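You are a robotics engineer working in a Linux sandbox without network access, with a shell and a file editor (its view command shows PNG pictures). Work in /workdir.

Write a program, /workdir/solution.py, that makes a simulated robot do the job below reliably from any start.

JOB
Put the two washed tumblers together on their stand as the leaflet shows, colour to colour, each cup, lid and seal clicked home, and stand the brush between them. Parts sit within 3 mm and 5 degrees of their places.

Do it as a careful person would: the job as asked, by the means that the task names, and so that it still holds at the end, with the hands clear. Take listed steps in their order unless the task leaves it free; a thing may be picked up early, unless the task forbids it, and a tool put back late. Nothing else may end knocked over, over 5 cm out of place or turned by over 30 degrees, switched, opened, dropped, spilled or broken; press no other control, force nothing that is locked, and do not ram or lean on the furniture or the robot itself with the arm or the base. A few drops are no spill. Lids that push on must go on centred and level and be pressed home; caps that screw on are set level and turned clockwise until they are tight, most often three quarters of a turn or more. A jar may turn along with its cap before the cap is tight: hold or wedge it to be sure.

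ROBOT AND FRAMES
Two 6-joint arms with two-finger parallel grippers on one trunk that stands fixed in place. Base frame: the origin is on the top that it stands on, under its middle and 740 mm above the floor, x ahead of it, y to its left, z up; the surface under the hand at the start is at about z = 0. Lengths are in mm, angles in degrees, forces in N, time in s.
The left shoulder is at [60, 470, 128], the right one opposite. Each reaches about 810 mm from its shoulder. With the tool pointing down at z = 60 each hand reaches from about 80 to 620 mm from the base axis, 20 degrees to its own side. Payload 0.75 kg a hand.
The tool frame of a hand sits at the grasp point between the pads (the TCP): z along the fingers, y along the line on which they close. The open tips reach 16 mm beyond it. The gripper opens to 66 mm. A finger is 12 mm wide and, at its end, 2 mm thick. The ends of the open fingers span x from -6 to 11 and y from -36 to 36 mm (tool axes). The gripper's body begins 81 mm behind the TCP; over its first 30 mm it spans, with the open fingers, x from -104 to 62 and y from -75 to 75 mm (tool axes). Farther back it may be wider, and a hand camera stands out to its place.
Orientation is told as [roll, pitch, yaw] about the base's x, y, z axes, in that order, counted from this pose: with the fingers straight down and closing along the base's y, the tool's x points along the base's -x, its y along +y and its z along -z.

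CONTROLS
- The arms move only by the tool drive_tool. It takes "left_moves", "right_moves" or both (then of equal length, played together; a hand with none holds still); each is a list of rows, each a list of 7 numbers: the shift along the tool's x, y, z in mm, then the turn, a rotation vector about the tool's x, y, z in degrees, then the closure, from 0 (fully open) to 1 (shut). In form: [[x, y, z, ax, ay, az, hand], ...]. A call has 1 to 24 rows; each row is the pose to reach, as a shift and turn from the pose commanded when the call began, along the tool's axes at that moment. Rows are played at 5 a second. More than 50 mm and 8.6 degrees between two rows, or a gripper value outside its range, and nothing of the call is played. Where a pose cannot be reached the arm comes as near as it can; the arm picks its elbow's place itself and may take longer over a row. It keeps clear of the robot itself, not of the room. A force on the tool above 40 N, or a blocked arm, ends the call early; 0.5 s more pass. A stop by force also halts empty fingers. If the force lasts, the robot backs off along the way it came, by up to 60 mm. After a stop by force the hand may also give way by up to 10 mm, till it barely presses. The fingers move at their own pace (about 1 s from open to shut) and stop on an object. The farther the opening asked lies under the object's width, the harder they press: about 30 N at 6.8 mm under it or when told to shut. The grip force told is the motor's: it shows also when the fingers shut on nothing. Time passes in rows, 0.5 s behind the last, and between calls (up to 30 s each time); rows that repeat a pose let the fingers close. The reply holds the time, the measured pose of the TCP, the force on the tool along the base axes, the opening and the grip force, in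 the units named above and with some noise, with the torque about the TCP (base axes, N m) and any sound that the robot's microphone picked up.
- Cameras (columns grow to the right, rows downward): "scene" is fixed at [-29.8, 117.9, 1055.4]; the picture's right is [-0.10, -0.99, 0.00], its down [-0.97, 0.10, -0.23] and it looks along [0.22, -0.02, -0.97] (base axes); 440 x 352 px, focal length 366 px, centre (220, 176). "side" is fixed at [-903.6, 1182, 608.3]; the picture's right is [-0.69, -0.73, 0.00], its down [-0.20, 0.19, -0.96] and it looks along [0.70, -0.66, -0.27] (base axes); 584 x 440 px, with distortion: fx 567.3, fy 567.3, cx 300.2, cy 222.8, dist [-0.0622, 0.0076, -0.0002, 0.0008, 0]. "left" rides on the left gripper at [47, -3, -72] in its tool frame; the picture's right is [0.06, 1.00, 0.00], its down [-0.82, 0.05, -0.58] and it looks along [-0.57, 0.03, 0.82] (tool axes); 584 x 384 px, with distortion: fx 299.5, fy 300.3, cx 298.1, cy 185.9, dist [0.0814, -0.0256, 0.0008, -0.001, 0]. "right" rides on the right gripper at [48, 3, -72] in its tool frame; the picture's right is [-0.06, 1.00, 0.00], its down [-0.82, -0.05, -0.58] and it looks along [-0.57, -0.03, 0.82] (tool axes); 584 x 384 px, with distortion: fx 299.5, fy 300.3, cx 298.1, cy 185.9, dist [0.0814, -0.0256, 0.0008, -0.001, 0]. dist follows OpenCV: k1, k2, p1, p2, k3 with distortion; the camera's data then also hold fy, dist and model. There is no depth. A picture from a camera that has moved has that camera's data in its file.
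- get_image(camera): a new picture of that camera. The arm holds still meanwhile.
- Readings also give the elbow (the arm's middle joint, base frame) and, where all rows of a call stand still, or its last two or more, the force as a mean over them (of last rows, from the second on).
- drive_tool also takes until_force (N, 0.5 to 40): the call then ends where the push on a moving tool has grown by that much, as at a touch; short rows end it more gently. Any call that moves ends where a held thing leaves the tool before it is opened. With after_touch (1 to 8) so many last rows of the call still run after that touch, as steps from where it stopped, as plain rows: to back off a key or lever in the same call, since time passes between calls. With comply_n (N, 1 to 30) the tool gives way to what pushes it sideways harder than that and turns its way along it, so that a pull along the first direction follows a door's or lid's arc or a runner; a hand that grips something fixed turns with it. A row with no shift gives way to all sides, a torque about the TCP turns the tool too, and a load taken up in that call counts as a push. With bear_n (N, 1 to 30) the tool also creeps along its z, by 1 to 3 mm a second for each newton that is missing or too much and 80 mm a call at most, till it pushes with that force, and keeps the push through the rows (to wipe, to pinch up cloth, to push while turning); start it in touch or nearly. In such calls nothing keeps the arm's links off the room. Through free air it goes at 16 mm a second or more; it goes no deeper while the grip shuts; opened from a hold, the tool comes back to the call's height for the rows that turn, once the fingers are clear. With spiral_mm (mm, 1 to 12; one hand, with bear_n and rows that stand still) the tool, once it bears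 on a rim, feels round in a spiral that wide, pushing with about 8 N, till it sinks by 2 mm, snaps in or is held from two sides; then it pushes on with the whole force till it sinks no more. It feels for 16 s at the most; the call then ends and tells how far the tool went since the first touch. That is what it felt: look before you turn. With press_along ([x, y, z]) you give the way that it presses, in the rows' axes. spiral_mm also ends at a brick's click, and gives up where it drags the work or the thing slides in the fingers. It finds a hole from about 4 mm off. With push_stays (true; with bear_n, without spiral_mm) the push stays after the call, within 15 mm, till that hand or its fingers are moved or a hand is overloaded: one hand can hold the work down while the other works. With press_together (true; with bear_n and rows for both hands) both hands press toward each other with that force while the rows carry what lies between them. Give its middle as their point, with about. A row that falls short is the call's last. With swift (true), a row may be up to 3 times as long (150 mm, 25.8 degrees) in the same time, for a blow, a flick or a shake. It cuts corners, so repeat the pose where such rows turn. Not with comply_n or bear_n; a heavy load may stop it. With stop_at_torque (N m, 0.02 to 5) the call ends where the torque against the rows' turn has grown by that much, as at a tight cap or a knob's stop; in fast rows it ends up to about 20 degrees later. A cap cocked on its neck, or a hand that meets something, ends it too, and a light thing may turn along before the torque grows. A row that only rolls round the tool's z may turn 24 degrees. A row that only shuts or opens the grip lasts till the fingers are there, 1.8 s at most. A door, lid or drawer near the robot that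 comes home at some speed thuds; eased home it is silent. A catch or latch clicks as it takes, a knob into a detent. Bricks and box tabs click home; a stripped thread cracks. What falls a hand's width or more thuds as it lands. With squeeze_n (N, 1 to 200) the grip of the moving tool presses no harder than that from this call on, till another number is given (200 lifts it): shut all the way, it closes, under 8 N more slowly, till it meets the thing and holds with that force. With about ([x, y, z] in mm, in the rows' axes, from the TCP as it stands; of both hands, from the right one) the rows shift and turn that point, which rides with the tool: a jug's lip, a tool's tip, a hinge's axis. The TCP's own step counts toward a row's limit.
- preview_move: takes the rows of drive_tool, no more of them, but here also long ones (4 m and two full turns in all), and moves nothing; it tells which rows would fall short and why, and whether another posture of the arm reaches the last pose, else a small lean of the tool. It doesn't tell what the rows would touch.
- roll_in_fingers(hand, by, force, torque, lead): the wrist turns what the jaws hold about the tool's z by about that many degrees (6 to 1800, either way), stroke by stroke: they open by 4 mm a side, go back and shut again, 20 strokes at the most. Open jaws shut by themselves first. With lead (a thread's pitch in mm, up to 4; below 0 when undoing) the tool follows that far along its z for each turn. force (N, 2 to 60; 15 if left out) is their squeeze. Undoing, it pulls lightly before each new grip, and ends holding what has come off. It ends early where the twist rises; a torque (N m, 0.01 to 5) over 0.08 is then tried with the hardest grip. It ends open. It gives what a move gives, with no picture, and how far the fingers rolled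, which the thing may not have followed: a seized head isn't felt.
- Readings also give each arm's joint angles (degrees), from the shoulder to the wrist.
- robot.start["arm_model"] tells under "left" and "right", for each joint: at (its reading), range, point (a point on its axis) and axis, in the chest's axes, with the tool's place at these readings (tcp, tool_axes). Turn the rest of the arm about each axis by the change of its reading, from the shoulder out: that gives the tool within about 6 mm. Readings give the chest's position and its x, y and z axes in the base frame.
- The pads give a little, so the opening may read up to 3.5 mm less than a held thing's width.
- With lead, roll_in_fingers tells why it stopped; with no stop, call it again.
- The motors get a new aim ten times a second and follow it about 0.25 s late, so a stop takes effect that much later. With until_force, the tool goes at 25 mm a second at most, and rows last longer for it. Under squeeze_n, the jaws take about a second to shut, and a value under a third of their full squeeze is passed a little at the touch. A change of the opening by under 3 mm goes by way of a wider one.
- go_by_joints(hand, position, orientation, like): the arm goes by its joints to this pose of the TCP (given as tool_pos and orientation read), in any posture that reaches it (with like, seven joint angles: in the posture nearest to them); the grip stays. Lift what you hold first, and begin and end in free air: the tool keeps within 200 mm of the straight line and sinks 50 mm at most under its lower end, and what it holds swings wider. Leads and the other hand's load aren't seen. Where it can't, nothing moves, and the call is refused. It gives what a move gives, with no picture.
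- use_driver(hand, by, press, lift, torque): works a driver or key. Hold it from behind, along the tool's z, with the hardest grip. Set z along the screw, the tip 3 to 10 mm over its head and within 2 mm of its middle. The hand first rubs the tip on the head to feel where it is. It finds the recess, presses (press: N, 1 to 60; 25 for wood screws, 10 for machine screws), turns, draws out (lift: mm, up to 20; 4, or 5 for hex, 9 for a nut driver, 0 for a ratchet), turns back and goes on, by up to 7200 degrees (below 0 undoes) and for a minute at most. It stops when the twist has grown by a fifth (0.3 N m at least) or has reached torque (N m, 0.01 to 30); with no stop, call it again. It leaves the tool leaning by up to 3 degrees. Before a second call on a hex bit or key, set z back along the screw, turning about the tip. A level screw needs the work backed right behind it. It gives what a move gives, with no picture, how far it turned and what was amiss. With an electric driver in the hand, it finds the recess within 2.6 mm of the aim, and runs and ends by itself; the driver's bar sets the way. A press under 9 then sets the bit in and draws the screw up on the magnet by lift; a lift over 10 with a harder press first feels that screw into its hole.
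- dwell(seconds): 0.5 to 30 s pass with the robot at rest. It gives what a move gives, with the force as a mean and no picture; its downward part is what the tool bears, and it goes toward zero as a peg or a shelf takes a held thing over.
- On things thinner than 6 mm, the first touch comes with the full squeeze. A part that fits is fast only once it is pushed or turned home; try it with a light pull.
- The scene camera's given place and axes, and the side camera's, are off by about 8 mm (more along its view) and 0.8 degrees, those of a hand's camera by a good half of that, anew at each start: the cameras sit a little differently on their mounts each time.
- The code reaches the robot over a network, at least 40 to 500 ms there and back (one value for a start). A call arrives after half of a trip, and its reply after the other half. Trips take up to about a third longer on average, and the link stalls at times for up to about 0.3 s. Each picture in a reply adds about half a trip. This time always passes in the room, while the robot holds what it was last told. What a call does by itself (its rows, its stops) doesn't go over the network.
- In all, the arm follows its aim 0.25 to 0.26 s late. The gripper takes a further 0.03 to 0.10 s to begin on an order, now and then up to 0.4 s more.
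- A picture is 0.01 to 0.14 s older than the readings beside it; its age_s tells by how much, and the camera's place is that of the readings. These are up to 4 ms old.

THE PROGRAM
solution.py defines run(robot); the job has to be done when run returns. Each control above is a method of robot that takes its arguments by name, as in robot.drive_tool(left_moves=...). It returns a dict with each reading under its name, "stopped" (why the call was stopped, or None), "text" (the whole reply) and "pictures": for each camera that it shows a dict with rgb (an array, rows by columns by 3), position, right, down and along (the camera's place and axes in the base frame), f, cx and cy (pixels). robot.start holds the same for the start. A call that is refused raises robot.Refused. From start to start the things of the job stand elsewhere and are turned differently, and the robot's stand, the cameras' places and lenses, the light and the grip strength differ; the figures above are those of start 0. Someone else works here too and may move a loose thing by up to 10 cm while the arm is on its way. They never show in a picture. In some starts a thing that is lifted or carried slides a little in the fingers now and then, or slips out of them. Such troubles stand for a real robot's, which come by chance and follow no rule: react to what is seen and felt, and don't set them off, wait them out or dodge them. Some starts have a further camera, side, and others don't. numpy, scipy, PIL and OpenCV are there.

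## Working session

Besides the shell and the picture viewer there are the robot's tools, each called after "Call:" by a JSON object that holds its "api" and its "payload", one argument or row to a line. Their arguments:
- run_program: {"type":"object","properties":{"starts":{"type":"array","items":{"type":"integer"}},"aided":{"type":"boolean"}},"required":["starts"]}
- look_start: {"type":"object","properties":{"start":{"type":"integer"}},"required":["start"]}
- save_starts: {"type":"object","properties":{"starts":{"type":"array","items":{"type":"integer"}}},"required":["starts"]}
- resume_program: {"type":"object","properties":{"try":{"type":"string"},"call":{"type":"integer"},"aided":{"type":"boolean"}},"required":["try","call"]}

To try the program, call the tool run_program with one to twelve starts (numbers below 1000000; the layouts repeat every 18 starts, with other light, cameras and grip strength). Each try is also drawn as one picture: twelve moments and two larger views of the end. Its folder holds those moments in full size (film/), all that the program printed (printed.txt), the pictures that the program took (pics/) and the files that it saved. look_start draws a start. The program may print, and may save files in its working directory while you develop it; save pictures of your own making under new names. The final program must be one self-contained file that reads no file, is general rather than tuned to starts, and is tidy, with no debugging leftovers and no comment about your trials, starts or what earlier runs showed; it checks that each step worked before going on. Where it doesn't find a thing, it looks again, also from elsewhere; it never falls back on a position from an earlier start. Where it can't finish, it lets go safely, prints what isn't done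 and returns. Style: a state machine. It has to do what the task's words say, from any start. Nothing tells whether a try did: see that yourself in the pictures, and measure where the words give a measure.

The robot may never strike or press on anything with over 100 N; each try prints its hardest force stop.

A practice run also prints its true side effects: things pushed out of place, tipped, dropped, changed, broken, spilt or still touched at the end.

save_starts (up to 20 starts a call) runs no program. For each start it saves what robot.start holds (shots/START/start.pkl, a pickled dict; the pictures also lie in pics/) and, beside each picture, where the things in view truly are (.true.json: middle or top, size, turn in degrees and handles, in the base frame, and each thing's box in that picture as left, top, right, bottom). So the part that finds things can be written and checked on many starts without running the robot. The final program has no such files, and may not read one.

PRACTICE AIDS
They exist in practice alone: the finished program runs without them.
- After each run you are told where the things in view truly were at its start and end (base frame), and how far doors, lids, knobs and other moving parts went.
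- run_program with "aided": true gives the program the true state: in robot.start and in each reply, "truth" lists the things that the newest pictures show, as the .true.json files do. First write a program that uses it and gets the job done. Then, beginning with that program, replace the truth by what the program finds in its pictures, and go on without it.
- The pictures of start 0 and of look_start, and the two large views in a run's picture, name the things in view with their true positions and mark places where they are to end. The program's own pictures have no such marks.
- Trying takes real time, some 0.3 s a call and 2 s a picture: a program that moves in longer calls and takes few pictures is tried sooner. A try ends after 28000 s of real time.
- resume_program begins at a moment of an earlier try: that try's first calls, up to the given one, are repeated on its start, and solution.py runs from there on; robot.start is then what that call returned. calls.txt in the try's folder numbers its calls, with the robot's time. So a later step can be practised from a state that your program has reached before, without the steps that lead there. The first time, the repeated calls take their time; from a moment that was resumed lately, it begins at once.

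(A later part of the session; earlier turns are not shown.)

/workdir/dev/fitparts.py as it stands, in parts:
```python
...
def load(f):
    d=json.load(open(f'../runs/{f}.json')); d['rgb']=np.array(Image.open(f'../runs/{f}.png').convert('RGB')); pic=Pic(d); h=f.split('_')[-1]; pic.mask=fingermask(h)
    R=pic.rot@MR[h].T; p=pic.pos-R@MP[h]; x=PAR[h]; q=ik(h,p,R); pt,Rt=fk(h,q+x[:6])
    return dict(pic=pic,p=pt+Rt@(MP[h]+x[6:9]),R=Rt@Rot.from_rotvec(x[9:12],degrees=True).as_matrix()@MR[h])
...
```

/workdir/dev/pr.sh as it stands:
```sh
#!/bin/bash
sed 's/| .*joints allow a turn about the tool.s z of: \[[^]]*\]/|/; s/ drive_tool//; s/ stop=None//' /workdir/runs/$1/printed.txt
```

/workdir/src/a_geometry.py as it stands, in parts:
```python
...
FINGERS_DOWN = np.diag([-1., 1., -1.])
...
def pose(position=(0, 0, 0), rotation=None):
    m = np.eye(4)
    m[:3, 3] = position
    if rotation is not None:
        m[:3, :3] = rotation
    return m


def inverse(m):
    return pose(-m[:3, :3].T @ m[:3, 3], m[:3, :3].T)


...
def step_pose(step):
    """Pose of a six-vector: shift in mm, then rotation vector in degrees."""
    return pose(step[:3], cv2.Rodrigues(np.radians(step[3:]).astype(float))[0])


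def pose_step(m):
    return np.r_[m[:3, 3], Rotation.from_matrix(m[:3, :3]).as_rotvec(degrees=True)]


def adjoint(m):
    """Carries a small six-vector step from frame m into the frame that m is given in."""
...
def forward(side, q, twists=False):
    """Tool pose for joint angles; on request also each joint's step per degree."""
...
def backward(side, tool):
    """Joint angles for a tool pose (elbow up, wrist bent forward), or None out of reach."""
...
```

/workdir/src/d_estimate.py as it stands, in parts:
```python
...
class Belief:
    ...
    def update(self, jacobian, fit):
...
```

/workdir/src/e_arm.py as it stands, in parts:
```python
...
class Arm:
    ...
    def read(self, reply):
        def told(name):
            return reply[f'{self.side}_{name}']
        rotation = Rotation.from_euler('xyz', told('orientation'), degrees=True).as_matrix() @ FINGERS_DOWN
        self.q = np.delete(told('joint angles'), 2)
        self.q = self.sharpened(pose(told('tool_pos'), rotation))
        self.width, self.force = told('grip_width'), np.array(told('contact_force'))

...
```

```bash
cd /workdir
cat dev/load.py; cat > dev/fric.py <<'EOF'
import sys,pickle,numpy as np
exec(open('/workdir/src/a_geometry.py').read())
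np.set_printoptions(precision=2,suppress=True,linewidth=200)
def tool(r,s): return pose(r[s+'_tool_pos'],Rotation.from_euler('xyz',r[s+'_orientation'],degrees=True).as_matrix()@FINGERS_DOWN)
def sharp(side,q,t):
    near,tw=forward(side,q,True); w=np.r_[[.4]*3,np.ones(3),[.2]*6]
    return q+np.linalg.lstsq(np.vstack([adjoint(inverse(near))@tw,np.eye(6)])*w[:,None],np.r_[pose_step(inverse(near)@t),np.zeros(6)]*w,rcond=None)[0]
def series(run):
    log=pickle.load(open(f'/workdir/runs/{run}/log.pkl','rb')); cmd={'left':None,'right':None}; out=[]
    for n,k,kw,r in log:
        if k=='go_by_joints':
            s=kw['hand']; cmd[s]=pose(kw['position'],Rotation.from_euler('xyz',kw['orientation'],degrees=True).as_matrix()@FINGERS_DOWN); rows=[]
        elif k=='drive_tool':
            s='left' if 'left_moves' in kw else 'right'; rows=kw[s+'_moves']
            if cmd[s] is None: continue
            rows=[backward(s,cmd[s]@step_pose(np.array(x[:6]))) for x in rows]; cmd[s]=forward(s,rows[-1])
            if r['stopped']: cmd[s]=None; continue
        else: continue
        q=sharp(s,np.delete(r[s+'_joint angles'],2),tool(r,s))
        out.append(dict(n=n,s=s,q=q,aim=backward(s,cmd[s]),rows=rows,F=np.array(r[s+'_contact_force']),g=r[s+'_gripper_force'],z=r[s+'_tool_pos'][2],t=r['clock']))
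    return out
if __name__=='__main__':
    S=series(sys.argv[1]); last={}
    for x in S:
        p=last.get(x['s']); last[x['s']]=x
        if p and int(sys.argv[2])<=x['n']<=int(sys.argv[3]):
            f=lambda v:' '.join(f'{a:6.2f}' for a in v)
            print(f"{x['n']:3d}{x['s'][0]} r{len(x['rows']):2d} z{x['z']:5.0f} g{x['g']:3.0f} F{x['F'][2]:5.1f} dA",f((x['aim']-p['aim'])[:5]),'| dq',f((x['q']-p['q'])[:5]),'| e',f((x['q']-x['aim'])[:5]))
EOF
python3 dev/fric.py 010_start1 20 130
```

```text
"""exec the src files in one namespace, plus debugging helpers"""
import glob,pickle,json,sys,time,os
for _f in sorted(glob.glob('/workdir/src/*.py')): exec(compile(open(_f).read(),_f,'exec'))
np.set_printoptions(precision=2,suppress=True,linewidth=170)
TRUTH={'stand':'tumbler stand','leaflet':'leaflet','brush':'straw brush'}
for c in COLOURS:
    for k,n in dict(boot='silicone boot',cup='tumbler',lid='tumbler lid',seal='straw seal',straw='straw').items(): TRUTH[f'{c} {k}']=f'{c} {n}'
class Fake:
    def __init__(s,start): s.start=start
def overlay(scene,arm,data,fits,scale=1,label=''):
    im=cv2.resize(data['rgb'][::-1,::-1,::-1],None,fx=scale,fy=scale,interpolation=cv2.INTER_CUBIC).copy(); view=scene.view(arm); W=arm.lens.size-1
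    cs,_=cv2.findContours(view.mask[::-1,::-1].copy(),cv2.RETR_LIST,cv2.CHAIN_APPROX_SIMPLE); cv2.drawContours(im,[(c*scale).astype(np.int32) for c in cs],-1,(90,90,0),1)
    for t in scene.things:
        if not t.known: continue
        pts,_,sh=view.edges(t,t.frame())
        if not len(pts): continue
        u=(W-arm.lens.project(apply(inverse(view.camera)@t.frame(),pts))+.5)*scale-.5; f=fits.get(t); col=(255,0,255) if f else (0,0,255) if t.missed else (0,255,255)
        for p in u: cv2.circle(im,tuple(np.round(p*16).astype(int).tolist()),8,col,-1,cv2.LINE_AA,4)
        cv2.putText(im,t.kind[:3]+(f' {f.edge*100:.0f}/{f.paint*100:.0f}/{f.shown*100:.0f}' if f else ''),tuple(np.clip(u.min(0)-[0,3],[0,10],None).astype(int).tolist()),0,.38,(0,255,0),1,cv2.LINE_AA)
    if scene.leaflet.frame is not None:
        f=apply(inverse(view.camera),scene.leaflet.face()[[0,1,3,2]])
        for a,b in zip(f,np.roll(f,1,0)):
            P=np.linspace(a,b,40); P=P[P[:,2]>30]
            for p in (W-arm.lens.project(P))*scale: cv2.circle(im,tuple(np.clip(p,-99,9999).astype(int).tolist()),1,(255,255,0),-1)
    cv2.putText(im,label,(4,im.shape[0]-5),0,.45,(0,255,255),1,cv2.LINE_AA)
    return im
def sheet(ims,cols,out='/tmp/m.png'):
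    ims=ims+[ims[0]*0]*(-len(ims)%cols); cv2.imwrite(out,np.vstack([np.hstack(ims[i:i+cols]) for i in range(0,len(ims),cols)]))
def errors(scene,truth):
    out={}
    for t in scene.things:
        if t.known and TRUTH[t.name] in truth:
            c=truth[TRUTH[t.name]]['centre']; m=apply(t.frame(),[96,0,133]) if t.kind=='leaflet' else t.middle()
            out[t.name+('?' if t.missed else '')]=np.round(m-c,1).tolist()
    if scene.leaflet.frame is not None and 'leaflet' in truth: out['leaflet']=np.round(apply(scene.leaflet.frame,[96,0,133])-truth['leaflet']['centre']).tolist()
    return out
def verbose():
    old=Fit.refine
    def f(s):
        old(s); print('     fit',s.thing.name,np.round(apply(s.result(),s.thing.shape.middle)),'yaw',round(bearing(s.result()[:3,2 if s.thing.kind in RODS else 0])),'e/p/shown %.2f %.2f %.2f'%(s.edge,s.paint,s.shown),'step',s.step); return s
    Fit.refine=f
if os.environ.get('V'): verbose()
 21l r 3 z   49 g  0 F  1.2 dA  -0.55   0.33   1.84  -0.12  -2.55 | dq  -0.49   0.25   2.18  -0.05  -2.75 | e   0.11   0.43   0.13   0.07   0.18
 22l r 3 z   32 g  0 F  1.8 dA   0.21   0.99   1.81  -0.00  -2.95 | dq   0.00   1.04   1.46  -0.02  -2.60 | e  -0.10   0.48  -0.22   0.05   0.54
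 23l r 2 z   27 g 30 F  1.2 dA   0.00   0.00   0.00  -0.00   0.00 | dq   0.05   0.09   0.80  -0.00  -0.79 | e  -0.05   0.57   0.58   0.04  -0.25
 24l r 5 z   62 g 30 F -1.7 dA  -0.01  -2.90  -4.86   0.00   6.05 | dq  -0.03  -1.17  -4.59  -0.02   6.26 | e  -0.06   2.30   0.85   0.02  -0.04
 25l r14 z   68 g 30 F  1.1 dA -28.20 -19.90  37.74  -0.00 -15.91 | dq -27.96 -21.94  36.84  -0.07 -15.74 | e   0.17   0.26  -0.04  -0.05   0.13
 26r r20 z   99 g  0 F  0.3 dA  84.17  19.82  17.05 -47.92 -68.37 | dq  83.97  20.22  15.95 -47.73 -67.92 | e   0.06   0.26   0.05  -0.02   0.43
 29l r 3 z   61 g 30 F  0.9 dA  -0.84   0.58   0.24   2.17  -0.95 | dq  -0.88   0.60   0.41   1.92  -0.99 | e   0.12   0.28   0.12  -0.29   0.10
 30l r 2 z   57 g 30 F  1.1 dA   0.14   0.42   0.29   0.10  -0.72 | dq   0.03   0.42   0.16   0.01  -0.59 | e   0.01   0.28  -0.02  -0.38   0.23
 31l r 2 z   50 g 29 F  0.8 dA   0.00   0.58   0.59   0.02  -1.16 | dq  -0.01   0.62   0.52  -0.00  -1.14 | e  -0.00   0.32  -0.08  -0.40   0.25
 32l r 2 z   47 g 30 F  4.6 dA  -0.00   0.42   0.37   0.01  -0.79 | dq   0.10   0.28   0.15   0.00  -0.44 | e   0.10   0.18  -0.30  -0.41   0.60
 33l r 2 z   41 g 30 F  2.1 dA  -0.11   0.38   0.32   0.01  -0.69 | dq   0.01   0.49   0.51   0.00  -0.99 | e   0.22   0.29  -0.11  -0.42   0.31
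 34l r 1 z   40 g 30 F  9.9 dA   0.00   0.33   0.24  -0.02  -0.01 | dq  -0.02   0.05   0.14   0.33  -0.21 | e   0.20   0.00  -0.20  -0.08   0.10
 35l r 1 z   40 g 30 F  2.6 dA   0.12  -1.00  -0.67   0.04   0.08 | dq  -0.00  -0.01  -0.01   0.00   0.01 | e   0.08   0.99   0.46  -0.11   0.04
 36l r 2 z   40 g  0 F  1.2 dA   0.00  -0.00   0.00   0.00  -0.00 | dq   0.45   0.02  -0.10   0.11   0.07 | e   0.54   1.02   0.36  -0.00   0.11
 37l r 4 z   76 g  0 F -1.3 dA   0.00  -3.52  -3.52  -0.07   6.05 | dq  -0.52  -2.82  -2.93  -0.01   5.76 | e   0.01   1.72   0.95   0.05  -0.18
 40l r16 z  252 g  0 F  1.2 dA -52.97 -32.46   9.80  -2.18  32.09 | dq -52.77 -33.10   8.75  -2.17  32.01 | e   0.21   1.07  -0.10   0.07  -0.26
 41r r19 z   60 g  0 F  0.3 dA -35.09  36.93 -65.65  49.76  41.70 | dq -35.26  36.96 -64.44  49.71  41.39 | e  -0.12   0.29   1.26  -0.06   0.12
 43r r 2 z   50 g  0 F  0.3 dA   0.19  -1.54   3.58  -0.00  -2.58 | dq   0.29  -0.12   2.13  -0.07  -2.22 | e  -0.02   1.71  -0.19  -0.14   0.48
 44r r 5 z   28 g  0 F  0.2 dA  -0.35   2.42   2.21   0.04  -3.22 | dq  -0.23   1.13   2.32  -0.05  -3.27 | e   0.11   0.42  -0.07  -0.23   0.43
 45r r 3 z   25 g  0 F -0.1 dA   0.32  -1.47   0.00  -0.00  -0.04 | dq   0.16   0.09   0.24   0.08  -0.30 | e  -0.05   1.98   0.17  -0.15   0.17
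 46r r 2 z   28 g  0 F -1.5 dA  -0.00   0.00  -1.27  -0.00   0.52 | dq  -0.01  -0.02  -0.49   0.16   0.23 | e  -0.06   1.96   0.94   0.01  -0.13
 47r r 2 z   23 g  0 F -1.7 dA   0.00   0.00   1.25  -0.10   0.00 | dq   0.02  -0.08   1.04  -0.26  -0.08 | e  -0.04   1.88   0.72  -0.15  -0.20
 48r r 2 z   24 g 30 F -0.7 dA   0.00   0.00   0.00  -0.00   0.00 | dq  -0.00  -0.05  -0.04   0.08   0.32 | e  -0.04   1.83   0.68  -0.08   0.11
 49r r 4 z   60 g 30 F -1.3 dA   0.00  -1.50  -5.21  -0.00   5.59 | dq   0.02  -1.07  -4.97   0.06   5.44 | e  -0.01   2.26   0.92  -0.02  -0.04
 50r r12 z   66 g 29 F  0.8 dA  13.19 -10.91  23.11  -2.14  -9.36 | dq  13.05 -12.85  22.33  -2.06  -9.27 | e  -0.15   0.32   0.14   0.07   0.05
 51l r18 z  140 g  0 F  0.8 dA  34.04  18.65   5.37  32.52 -39.41 | dq  33.81  17.80   5.34  31.79 -38.95 | e  -0.01   0.22  -0.12  -0.66   0.19
 54r r 2 z   57 g 30 F  0.8 dA  -0.45   0.06   1.38  -0.09  -1.07 | dq  -0.34   0.25   1.24  -0.07  -0.91 | e  -0.04   0.52  -0.00   0.09   0.21
 55r r 2 z   54 g 30 F  0.8 dA   0.28   0.21   0.57  -0.00  -0.81 | dq   0.05   0.03   0.55   0.06  -0.78 | e  -0.27   0.35  -0.02   0.16   0.24
 56r r 1 z   54 g 30 F  0.7 dA  -0.00   0.00   0.06   0.00  -0.04 | dq   0.00   0.05  -0.03   0.01   0.07 | e  -0.27   0.39  -0.11   0.17   0.35
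 57r r 1 z   53 g 30 F  1.5 dA   0.00  -0.00   0.00  -0.00  -0.00 | dq  -0.01   0.03   0.05  -0.00  -0.07 | e  -0.28   0.42  -0.06   0.17   0.28
 58r r 1 z   53 g 30 F  0.0 dA   0.00  -0.00   0.00  -0.00   0.00 | dq  -0.00   0.02   0.02  -0.00  -0.04 | e  -0.28   0.44  -0.04   0.17   0.24
 59r r 2 z   47 g 30 F  0.8 dA   0.00   0.47   0.59  -0.00  -1.06 | dq   0.14   0.34   0.54  -0.06  -0.96 | e  -0.15   0.32  -0.10   0.11   0.33
 60r r 2 z   44 g 30 F  3.6 dA   0.00   0.35   0.40  -0.00  -0.75 | dq   0.13   0.11   0.39   0.04  -1.02 | e  -0.02   0.08  -0.11   0.15   0.06
 61r r 5 z   63 g 30 F -2.2 dA  -0.16  -3.02  -3.05   0.01   3.94 | dq  -0.13  -0.83  -2.25  -0.03   4.01 | e   0.01   2.27   0.69   0.11   0.12
 64r r 4 z   55 g 30 F  0.7 dA   0.24   2.00   1.99  -0.17  -1.78 | dq   0.23   0.09   1.38  -0.36  -1.92 | e  -0.01   0.37   0.09  -0.08  -0.02
 65r r 2 z   51 g 30 F  0.2 dA  -0.13   0.33   0.39   0.03  -0.62 | dq  -0.04   0.29   0.38  -0.00  -0.58 | e   0.09   0.33   0.07  -0.12   0.02
 66r r 2 z   46 g 30 F  3.4 dA   0.00   0.54   0.57  -0.01  -1.02 | dq   0.03   0.35   0.41   0.05  -1.09 | e   0.11   0.14  -0.09  -0.06  -0.04
 67r r 2 z   40 g 30 F  3.5 dA   0.00   0.35   0.39   0.00  -0.74 | dq   0.02   0.39   0.41   0.07  -0.90 | e   0.13   0.18  -0.07   0.01  -0.20
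 68r r 2 z   39 g 30 F 11.7 dA  -0.00   0.32   0.33   0.01  -0.65 | dq   0.04   0.04   0.25  -0.03  -0.38 | e   0.17  -0.11  -0.15  -0.03   0.07
 69r r 1 z   39 g 30 F 13.5 dA   0.00   0.40   0.28   0.01   0.09 | dq  -0.00  -0.08   0.13  -0.01  -0.14 | e   0.17  -0.58  -0.30  -0.05  -0.16
 70r r 1 z   39 g 30 F  2.0 dA   0.18  -1.83  -0.73  -0.01  -0.20 | dq   0.01   0.04  -0.05  -0.00   0.01 | e  -0.00   1.29   0.38  -0.04   0.05
 71r r 2 z   39 g  0 F  0.3 dA   0.00   0.00   0.00   0.00  -0.00 | dq   0.44   0.01  -0.06   0.11   0.03 | e   0.43   1.30   0.32   0.08   0.08
 72r r 4 z   75 g  0 F -1.3 dA   0.00  -3.09  -3.74   0.00   5.58 | dq  -0.33  -2.47  -2.74  -0.08   4.84 | e   0.10   1.92   1.33  -0.00  -0.65
 75l r16 z  142 g  0 F -1.3 dA   1.66  17.93 -32.48 -32.70  22.08 | dq   1.51  18.15 -31.67 -31.92  22.14 | e  -0.16   0.44   0.69   0.12   0.25
 77l r 3 z  125 g  0 F  1.7 dA   0.07   0.00   3.87  -0.00  -3.50 | dq   0.10   0.07   3.24  -0.04  -3.63 | e  -0.13   0.51   0.06   0.07   0.13
 78l r 4 z  101 g  0 F  1.1 dA   0.00   1.18   3.06   0.61  -4.19 | dq   0.08   1.05   2.88   0.28  -3.87 | e  -0.05   0.39  -0.12  -0.25   0.45
 79l r 2 z  101 g 30 F  7.6 dA   0.00   0.00   0.00   0.00   0.00 | dq  -0.07  -0.01   0.08   0.14  -0.23 | e  -0.12   0.38  -0.04  -0.11   0.21
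 80l r 5 z  138 g 30 F -3.3 dA  -0.00  -2.76  -6.39  -0.58   7.20 | dq   0.00  -1.16  -5.23  -0.26   6.71 | e  -0.12   1.98   1.12   0.21  -0.27
 81r r21 z  253 g  0 F  0.3 dA -61.93 -42.24  26.57   0.28  34.83 | dq -61.61 -43.26  25.33   0.18  35.16 | e   0.42   0.90   0.09  -0.10  -0.32
 82l r11 z  159 g 30 F  0.0 dA  18.25  -5.32   7.70   0.78  -0.57 | dq  18.40  -6.68   6.26   0.58   0.11 | e   0.04   0.62  -0.32   0.01   0.40
 83r r20 z  124 g  0 F  1.2 dA  83.53  18.63  14.12 -43.03 -65.25 | dq  83.13  18.03  14.10 -43.04 -64.61 | e   0.02   0.30   0.07  -0.10   0.32
 86l r 3 z  152 g 30 F -0.5 dA   0.00  -1.65   1.42  -0.74  -1.90 | dq   0.00  -0.20   1.53  -0.57  -1.88 | e   0.04   2.07  -0.21   0.18   0.42
 87l r 2 z  149 g 30 F -0.2 dA   0.00  -0.04   0.73   0.00  -0.92 | dq  -0.02  -0.11   0.80  -0.14  -0.98 | e   0.02   2.00  -0.14   0.04   0.36
 88l r 3 z  143 g 30 F -0.5 dA  -0.00   1.66   0.96   0.29  -1.22 | dq   0.00  -0.02   1.21   0.07  -1.40 | e   0.03   0.32   0.11  -0.18   0.18
 89l r 2 z  139 g 30 F  3.0 dA   0.00   0.19   0.69  -0.00  -0.88 | dq  -0.01   0.15   0.54  -0.03  -0.88 | e   0.02   0.28  -0.04  -0.20   0.18
 90l r 2 z  132 g 30 F -0.6 dA  -0.00   0.24   0.81  -0.00  -1.05 | dq   0.07   0.34   0.84   0.02  -0.99 | e   0.09   0.37  -0.01  -0.19   0.24
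 91l r 2 z  125 g 30 F -0.3 dA  -0.16   0.35   1.03  -0.00  -1.39 | dq   0.01   0.23   1.10  -0.02  -1.43 | e   0.26   0.25   0.06  -0.21   0.20
 92l r 2 z  120 g 30 F  0.5 dA   0.00   0.18   0.46  -0.00  -0.64 | dq   0.01   0.22   0.49  -0.00  -0.71 | e   0.27   0.29   0.09  -0.21   0.14
 93l r 1 z  118 g 30 F  2.9 dA  -0.00   0.33   0.26   0.00  -0.00 | dq  -0.10   0.14   0.16   0.12  -0.12 | e   0.17   0.11  -0.01  -0.10   0.01
 94l r 1 z  117 g 29 F  7.7 dA   0.00   0.33   0.26  -0.00  -0.00 | dq  -0.09   0.13   0.03   0.22  -0.08 | e   0.08  -0.09  -0.24   0.13  -0.07
 95l r 1 z  117 g 29 F 10.7 dA   0.00   0.33   0.26  -0.01  -0.00 | dq  -0.01   0.01   0.00  -0.00  -0.02 | e   0.07  -0.41  -0.50   0.14  -0.08
 96l r 1 z  117 g 30 F 16.4 dA   0.00   0.33   0.26  -0.00  -0.00 | dq  -0.02  -0.00   0.05  -0.01  -0.14 | e   0.05  -0.75  -0.71   0.13  -0.21
 97l r 1 z  117 g 29 F 19.8 dA  -0.00   0.33   0.26  -0.01  -0.00 | dq  -0.02  -0.00   0.01   0.00  -0.00 | e   0.03  -1.08  -0.96   0.14  -0.22
 98l r 1 z  117 g 30 F  0.6 dA  -0.06  -2.34  -1.37   0.12  -0.34 | dq  -0.01   0.03  -0.04  -0.00   0.00 | e   0.07   1.28   0.37   0.02   0.12
 99l r 2 z  117 g  0 F -0.2 dA   0.00   0.00   0.00  -0.00   0.00 | dq  -0.00  -0.02   0.01  -0.01  -0.09 | e   0.07   1.26   0.38   0.01   0.03
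100l r 5 z  161 g  0 F -1.9 dA   0.00  -2.31  -6.21   0.00   7.37 | dq  -0.06  -1.74  -5.86   0.02   7.41 | e   0.01   1.83   0.73   0.03   0.07
103l r13 z  145 g  0 F  2.0 dA -30.71  -3.86  12.22   1.06 -15.02 | dq -30.63  -5.41  11.36   0.96 -14.83 | e   0.08   0.28  -0.13  -0.07   0.26
105l r 3 z  128 g  0 F  1.6 dA   0.21   0.74   2.27  -0.39  -2.79 | dq   0.05   0.55   2.51  -0.03  -2.98 | e  -0.08   0.09   0.11   0.28   0.07
106l r 4 z  102 g  0 F  1.2 dA   0.00   1.67   2.72   0.04  -4.24 | dq  -0.07   1.84   2.54   0.03  -3.97 | e  -0.15   0.26  -0.08   0.28   0.34
107l r 2 z  102 g 30 F  5.7 dA   0.00  -0.00   0.00   0.00  -0.00 | dq   0.10   0.03   0.06  -0.14  -0.11 | e  -0.06   0.29  -0.01   0.14   0.23
108l r 5 z  142 g 29 F -2.1 dA  -0.00  -3.87  -5.82   0.00   7.41 | dq   0.05  -2.18  -5.02  -0.22   7.26 | e  -0.00   1.98   0.79  -0.08   0.08
109r r17 z  252 g  0 F -1.7 dA -83.86 -18.18 -15.23  43.18  65.26 | dq -83.71 -17.40 -14.49  43.21  64.73 | e   0.16   1.08   0.80  -0.08  -0.21
110l r17 z  157 g 30 F -0.2 dA  38.84  17.69 -29.93  -1.64  12.66 | dq  38.82  18.20 -31.01  -1.58  13.25 | e  -0.02   2.48  -0.28  -0.01   0.67
111r r15 z  126 g  0 F -0.5 dA  86.76   1.33  35.42 -48.14 -63.39 | dq  86.51   0.62  34.56 -47.91 -62.94 | e  -0.08   0.37  -0.05   0.16   0.23
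114l r 4 z  149 g 30 F  0.0 dA  -0.20   2.52   0.42   0.32  -0.70 | dq  -0.08   0.35   1.08   0.29  -1.32 | e   0.10   0.31   0.37  -0.05   0.05
115l r 1 z  146 g 30 F  0.0 dA   0.00   0.00   0.55  -0.16  -0.65 | dq  -0.01   0.09   0.32   0.01  -0.50 | e   0.09   0.40   0.15   0.12   0.19
116l r 2 z  140 g 30 F  0.3 dA  -0.00   0.00   1.19  -0.00  -1.25 | dq  -0.07   0.15   0.86   0.01  -1.02 | e   0.02   0.55  -0.18   0.13   0.43
117l r 3 z  136 g 29 F -0.9 dA   0.14  -1.89   0.81  -0.00  -0.90 | dq   0.04  -0.02   0.83  -0.11  -0.81 | e  -0.08   2.42  -0.17   0.02   0.53
118l r 4 z  128 g 30 F -0.3 dA   0.00   2.19   0.94  -0.00  -1.07 | dq   0.00   0.19   1.26  -0.02  -1.36 | e  -0.08   0.42   0.15   0.01   0.23
119l r 2 z  121 g 30 F -0.8 dA   0.00   0.20   1.19   0.12  -1.40 | dq   0.03   0.04   1.28  -0.03  -1.51 | e  -0.05   0.25   0.24  -0.14   0.13
120l r 2 z  118 g 30 F  3.8 dA   0.00   0.11   0.53  -0.00  -0.64 | dq  -0.01   0.15   0.27  -0.00  -0.53 | e  -0.06   0.29  -0.02  -0.14   0.24
121l r 1 z  118 g 30 F  9.4 dA  -0.00   0.40   0.30   0.01   0.09 | dq   0.00  -0.02   0.18   0.02  -0.15 | e  -0.06  -0.13  -0.13  -0.12  -0.00
122l r 1 z  117 g 30 F 14.3 dA   0.00   0.40   0.30   0.01   0.09 | dq  -0.02  -0.04   0.15   0.02  -0.12 | e  -0.08  -0.57  -0.28  -0.12  -0.22
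123l r 1 z  116 g 30 F 14.3 dA   0.00   0.40   0.30   0.01   0.09 | dq   0.04   0.06   0.13  -0.06  -0.10 | e  -0.04  -0.91  -0.45  -0.18  -0.41
124l r 1 z  114 g 28 F 18.7 dA   0.00   0.40   0.29   0.01   0.09 | dq   0.01   0.22  -0.02  -0.09   0.07 | e  -0.03  -1.09  -0.76  -0.28  -0.43
125l r 1 z  114 g 29 F 21.7 dA   0.00   0.40   0.29   0.01   0.08 | dq   0.00  -0.00   0.00  -0.00  -0.00 | e  -0.03  -1.48  -1.05  -0.30  -0.51
126l r 1 z  114 g 29 F  0.0 dA  -0.09  -2.80  -1.53  -0.29  -0.64 | dq  -0.04  -0.06   0.10   0.10  -0.13 | e   0.02   1.26   0.58   0.10  -0.00
127l r 2 z  114 g  0 F -0.6 dA   0.00   0.00  -0.00  -0.00   0.00 | dq   0.02   0.04  -0.11   0.00   0.16 | e   0.03   1.30   0.47   0.10   0.16
128l r 5 z  157 g  0 F -2.4 dA  -0.00  -1.81  -6.91   0.00   7.47 | dq  -0.03  -1.29  -6.05  -0.07   6.95 | e   0.00   1.82   1.34   0.03  -0.36
```

```bash
cd /workdir; cat >> dev/load.py <<'EOF'
import zlib,io
class _U(pickle.Unpickler):
    def persistent_load(s,p): return globals()[p[1]] if p[0]=='cls' else None
def snap(run,n):
    """job, (side,data,args,kwargs,truth)"""
    name=f'look_{n:03d}.pkz' if isinstance(n,int) else n
    return _U(io.BytesIO(zlib.decompress(open(f'/workdir/runs/{run}/{name}','rb').read()))).load()
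EOF
cat dev/mont.py; ls runs/010_start1 | head -20; dev/pr.sh 010_start1 | grep -v '#' | cut -c1-220 | sed -n '1,14p'; dev/pr.sh 010_start1 | cut -c1-200 | grep -n 'straw' | head -5
python3 - <<'EOF'
import cv2,numpy as np
ims=[cv2.imread(f'/workdir/runs/010_start1/ov_{n:03d}.jpg') for n in (2,7,8,9,10,6)]
cv2.imwrite('/tmp/m.png',np.vstack([np.hstack(ims[i:i+2]) for i in (0,2,4)]))
EOF
```

```text
import sys
from PIL import Image, ImageDraw
def mont(files,out,cols=3,scale=1.0,rot=True,crop=None):
    ims=[]
    for f in files:
        im=Image.open(f).convert('RGB')
        if rot and ('right' in f.split('/')[-1] or 'left' in f.split('/')[-1]): im=im.rotate(180)
        if crop: im=im.crop(crop)
        im=im.resize((int(im.width*scale),int(im.height*scale)),Image.BICUBIC)
        ImageDraw.Draw(im).text((3,3),f.split('/')[-1],fill=(255,255,0))
        ims.append(im)
    w=max(i.width for i in ims);h=max(i.height for i in ims)
    W=Image.new('RGB',(w*cols,h*((len(ims)+cols-1)//cols)))
    for j,im in enumerate(ims): W.paste(im,((j%cols)*w,(j//cols)*h))
    W.save(out)
if __name__=='__main__':
    import argparse
    a=argparse.ArgumentParser(); a.add_argument('f',nargs='+'); a.add_argument('-o',default='/tmp/m.png'); a.add_argument('-c',type=int,default=3); a.add_argument('-s',type=float,default=1); a.add_argument('--crop',type=int,nargs=4); a.add_argument('--norot',action='store_true')
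    a=a.parse_args(); mont(a.f,a.o,a.c,a.s,not a.norot,a.crop)
calls.txt
end.pkz
film
film.png
log.pkl
look_001.pkz
look_002.pkz
look_003.pkz
look_004.pkz
look_005.pkz
look_006.pkz
look_007.pkz
look_008.pkz
look_009.pkz
look_010.pkz
look_011.pkz
look_012.pkz
look_013.pkz
look_014.pkz
look_015.pkz
  [0 t0] survey 
    look 1 left 1.3s tcup:81[-4,-6,-1] ocup:92[2,-6,0]
    look 2 right 1.5s sta:80[5,6,4] oboo:97[2,-1,0] osea:79[-4,4,0]
    look 3 left 1.0s sta:87[7,0,4] tboo:86[8,-2,0] oboo:73[10,1,0] tcup:95[5,3,-1] tlid:73[5,-1,0] tsea:76[4,2,-1] osea:79[9,0,-1]
    look 4 left 0.6s sta:79[4,-3,4] oboo:73[5,-3,0] tcup:71[3,-1,0] ocup:87[5,-1,0] tlid:74[3,-1,0] olid:76[4,-3,0] tsea:84[3,0,-1] osea:77[4,-3,-1]
    look 5 left 0.4s tcup:78[4,1,0] ocup:85[5,1,0] tlid:81[4,-1,0] tsea:72[4,1,-1]
    look 6 left 0.5s tsea:77[4,1,-1]
    look 7 right 0.5s sta:77[6,0,5] tboo:98[5,-2,0] oboo:75[7,0,0] tcup:77[5,1,-1] tlid:68[4,0,0] olid:67[7,-1,0]
    look 8 right 0.5s sta:79[5,0,5] tboo:98[4,-2,0] oboo:84[6,-1,0] olid:66[6,-1,0] osea:75[5,-1,-1]
    look 9 right 0.5s 
    look 10 right 0.5s 
  [18 t34] choose 
  [18 t34] prepare teal boot
  [18 t34] approach teal boot left lean 0 cost 3 spot None
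313:  [276 t451] search teal straw
322:  [294 t490] choose teal straw
323:  [294 t490] prepare teal straw
324:  [294 t490] approach teal straw right lean 55 cost 5 spot None
326:  [297 t494] grasp teal straw
```

View /tmp/m.png

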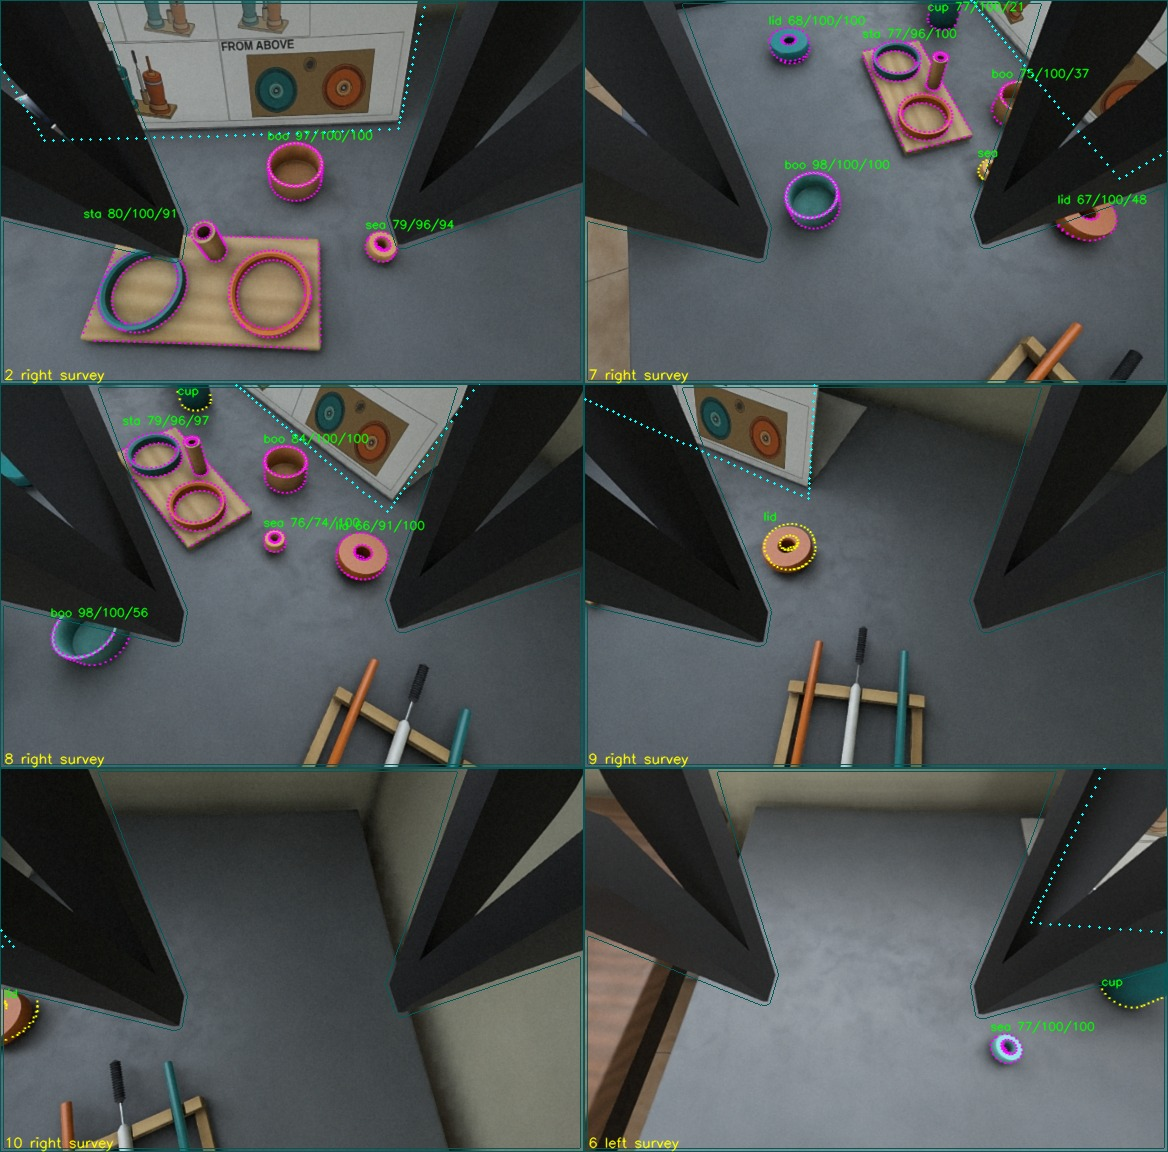

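```bash
cd /workdir; dev/pr.sh 010_start1 | cut -c1-170 | sed -n '313,372p'; ls shots | head -30
```

```text
  [276 t451] search teal straw
    look 63 left 0.3s tstr:MISS[3,-5,0]
    look 64 left 0.3s tstr:MISS[3,-5,0]
    look 65 left 0.4s sta:53[4,0,5] tboo:66[4,-1,0] oboo:63[4,0,0] tcup:81[4,-1,-3] ocup:73[5,0,-1] tlid:85[4,-1,-1] olid:95[5,0,1] tsea:77[4,0,-2] osea:86[5,0,0] tstr:MI
    look 66 left 0.3s sta:83[4,0,5] oboo:62[4,-1,0] tcup:70[4,0,0] ocup:87[5,0,-1] tlid:86[3,1,2] olid:94[5,0,1] osea:88[5,-1,0] tstr:MISS[3,-5,0]
    look 67 right 0.3s tstr:98[-2,4,0]
    look 68 right 0.4s tstr:100[-1,1,0]
    look 69 right 0.5s sta:85[4,0,5] oboo:62[4,0,0] ocup:92[4,0,-1] olid:99[5,0,1] osea:74[5,0,0]
    look 70 right 0.5s sta:60[4,0,5] ocup:72[4,0,-1] olid:83[5,0,1] osea:66[5,0,0]
  [294 t490] choose teal straw
  [294 t490] prepare teal straw
  [294 t490] approach teal straw right lean 55 cost 5 spot None
    look 71 right 0.4s tstr:90[0,1,0]
  [297 t494] grasp teal straw
      #298 t496.5 right z41.1 F[-0.1, 0.1, 1.4] w27.5 g0.1 |
      #299 t497.9 right z22.9 F[0.8, -0.3, 0.4] w27.5 g0.2 |
      #300 t499.5 right z22.2 F[1.0, -1.0, 2.2] w6.7 g29.9 |
      #301 t501.1 right z55.2 F[-0.2, 0.7, -1.5] w6.7 g29.8 |
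  [301 t501] carry teal straw
  [304 t512] aim teal straw
    look 72 right 0.4s tstr:100[8,4,-1]
    look 73 left 0.6s sta:85[4,0,5] tboo:80[4,-1,0] oboo:60[4,0,0] tcup:81[4,0,-1] ocup:91[4,0,-1] tlid:72[4,0,1] olid:81[5,0,1] tsea:92[3,1,1] osea:69[5,0,0] tstr:80[5,0
    look 74 left 0.6s sta:82[4,0,5] tboo:80[4,-1,0] oboo:55[4,0,0] tcup:85[4,0,-1] ocup:91[4,0,-1] tlid:92[5,0,1] olid:100[5,0,1] tsea:96[4,0,1] osea:69[5,0,0] tstr:91[9,
  [312 t522] insert teal straw
      part vs seat [  6.95 -10.95 131.75] axis [-3.16  4.43]
      #313 t523.0 right z303.3 F[2.6, 5.9, 1.8] w6.7 g29.8 |
      #314 t524.3 right z298.9 F[2.3, 4.5, 2.3] w6.7 g29.7 |
      #315 t525.5 right z293.1 F[1.5, 2.8, 0.8] w6.7 g30.1 |
      #316 t526.7 right z289.4 F[1.7, 4.2, 3.0] w6.7 g29.8 |
      #317 t528.3 right z319.9 F[-1.4, -4.4, -2.1] w6.7 g29.9 |
teal straw: it does not go in
  [317 t528] recover teal straw
  [317 t528] aim teal straw
    look 75 right 0.4s 
    look 76 left 0.6s sta:83[4,0,5] tboo:75[4,-1,0] oboo:55[4,0,0] tcup:90[4,0,-1] ocup:89[4,0,-1] tlid:96[5,0,1] olid:100[5,0,1] tsea:93[2,2,1] osea:79[5,0,0] tstr:99[9,
    look 77 left 0.6s sta:86[4,0,5] tboo:71[4,-1,0] oboo:57[4,0,0] tcup:90[4,0,-1] ocup:87[5,0,-1] tlid:94[5,0,1] olid:100[5,0,1] tsea:96[2,2,1] osea:72[5,0,0] tstr:95[10
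  [324 t536] insert teal straw
      part vs seat [  0.47  -1.55 131.84] axis [0.06 0.5 ]
      #325 t537.6 right z305.3 F[2.1, 4.5, 2.3] w6.7 g30.0 |
      #326 t538.8 right z299.0 F[1.6, 4.7, 1.3] w6.7 g30.1 |
      #327 t540.0 right z292.9 F[1.2, 4.6, 0.7] w6.7 g30.5 |
      #328 t541.2 right z289.1 F[1.6, 3.6, 2.5] w6.7 g30.3 |
      #329 t542.9 right z319.6 F[-1.6, -3.6, -2.4] w6.7 g29.6 |
teal straw: it does not go in
  [329 t543] recover teal straw
  [329 t543] aim teal straw
    look 78 right 0.3s 
    look 79 left 0.5s sta:83[4,0,5] tboo:74[4,-1,0] oboo:57[4,0,0] tcup:88[4,0,-1] ocup:89[5,0,-1] tlid:98[5,0,1] olid:100[5,0,1] tsea:100[2,2,1] osea:77[5,0,0] tstr:100[
    look 80 left 0.5s sta:83[4,0,5] tboo:75[4,-1,0] oboo:53[4,0,0] tcup:91[4,0,-1] ocup:91[5,0,-1] tlid:96[5,0,1] olid:96[5,0,1] tsea:100[2,3,2] osea:77[5,-1,0] tstr:100[
  [336 t552] insert teal straw
      part vs seat [ -1.36   0.65 135.46] axis [ 0.18 -0.32]
      #337 t552.8 right z302.4 F[2.2, 4.8, 1.5] w6.7 g30.0 |
      #338 t554.1 right z298.4 F[2.6, 4.2, 1.3] w6.7 g30.2 |
      #339 t555.3 right z291.3 F[2.0, 4.2, 1.9] w6.7 g30.2 |
      #340 t556.5 right z289.1 F[1.3, 4.5, 3.0] w6.7 g29.9 |
      #341 t558.2 right z322.4 F[-1.7, -3.9, -2.5] w6.7 g30.1 |
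teal straw: it does not go in
  [341 t558] recover teal straw
  [341 t558] aim teal straw
    look 81 right 0.4s tstr:75[6,-1,-2]
0
1
10
11
12
13
14
15
16
17
2
3
4
5
6
7
8
9
```

```bash
cd /workdir; python3 - <<'EOF'
import cv2,numpy as np
ims=[cv2.imread(f'/workdir/runs/010_start1/ov_{n:03d}.jpg') for n in (67,68,71,72,74,77)]
cv2.imwrite('/tmp/m.png',np.vstack([np.hstack(ims[i:i+2]) for i in (0,2,4)]))
EOF
python3 - <<'EOF'
import json,glob,numpy as np
for s in range(18):
    T={}
    for f in glob.glob(f'/workdir/shots/{s}/pics/*.true.json')+glob.glob(f'/workdir/shots/{s}/*.true.json'):
        t=json.load(open(f)); t=t['things'] if isinstance(t,dict) else t
        T.update({x['name']:x for x in t})
    g=lambda n:(tuple(int(v) for v in T[n]['centre'][:2]),int(T[n].get('yaw',0))) if n in T else None
    r=T.get('straw rest')
    d=np.array(r['centre'][:2])-[60,-470] if r else [0,0]
    print(s,'rest',g('straw rest'),'dist %.0f bear %.0f'%(np.hypot(*d),np.degrees(np.arctan2(d[1],d[0]))),'brush',g('straw brush'),'t',g('teal straw'),'o',g('orange straw'),'stand',g('tumbler stand'))
EOF
```

```text
0 rest ((233, -328), -122) dist 224 bear 39 brush ((250, -338), -122) t ((210, -365), -122) o ((257, -291), -122) stand ((353, 73), -50)
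1 rest ((256, -348), -72) dist 231 bear 32 brush ((274, -341), -72) t ((270, -390), -72) o ((242, -306), -72) stand ((316, 58), -94)
2 rest ((334, -429), -69) dist 277 bear 9 brush ((351, -421), -69) t ((350, -470), -69) o ((318, -388), -69) stand ((341, -94), -83)
3 rest None dist 0 bear 0 brush ((369, -459), -78) t ((360, -507), -78) o ((341, -421), -78) stand ((366, -106), -91)
4 rest ((288, -476), -52) dist 228 bear -2 brush ((303, -464), -52) t ((315, -511), -52) o ((262, -441), -52) stand ((312, -128), -24)
5 rest ((316, -416), -120) dist 262 bear 12 brush ((333, -424), -120) t ((294, -454), -120) o ((338, -378), -120) stand ((352, -117), 0)
6 rest None dist 0 bear 0 brush ((305, -397), -59) t ((312, -445), -59) o ((266, -370), -59) stand ((282, -56), 83)
7 rest None dist 0 bear 0 brush ((357, -478), -97) t ((332, -520), -97) o ((343, -433), -97) stand ((298, -117), -93)
8 rest ((283, -413), -104) dist 230 bear 14 brush ((301, -416), -104) t ((272, -455), -104) o ((294, -370), -104) stand ((377, -157), -172)
9 rest ((317, -399), -81) dist 267 bear 15 brush ((336, -395), -81) t ((324, -442), -81) o ((311, -355), -81) stand ((363, -80), -76)
10 rest ((350, -447), -97) dist 291 bear 5 brush ((369, -448), -97) t ((345, -491), -97) o ((356, -403), -97) stand ((309, -110), 36)
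11 rest ((272, -403), -92) dist 222 bear 18 brush ((291, -403), -92) t ((271, -447), -92) o ((274, -359), -92) stand ((390, -56), 69)
12 rest None dist 0 bear 0 brush ((320, -493), -64) t ((322, -542), -64) o ((284, -463), -64) stand ((297, -75), 3)
13 rest ((256, -394), -108) dist 210 bear 21 brush ((274, -400), -108) t ((243, -436), -108) o ((270, -353), -108) stand ((314, -93), -97)
14 rest ((261, -437), -85) dist 204 bear 9 brush ((280, -435), -85) t ((265, -481), -85) o ((257, -393), -85) stand ((405, -29), 119)
15 rest None dist 0 bear 0 brush ((447, -465), -58) t ((455, -513), -58) o ((408, -438), -58) stand ((341, -138), 60)
16 rest ((242, -317), -114) dist 238 bear 40 brush ((260, -324), -114) t ((225, -357), -114) o ((260, -276), -114) stand ((277, -12), 141)
17 rest ((313, -406), -88) dist 261 bear 14 brush ((332, -405), -88) t ((315, -450), -88) o ((312, -362), -88) stand ((361, -7), -2)
```

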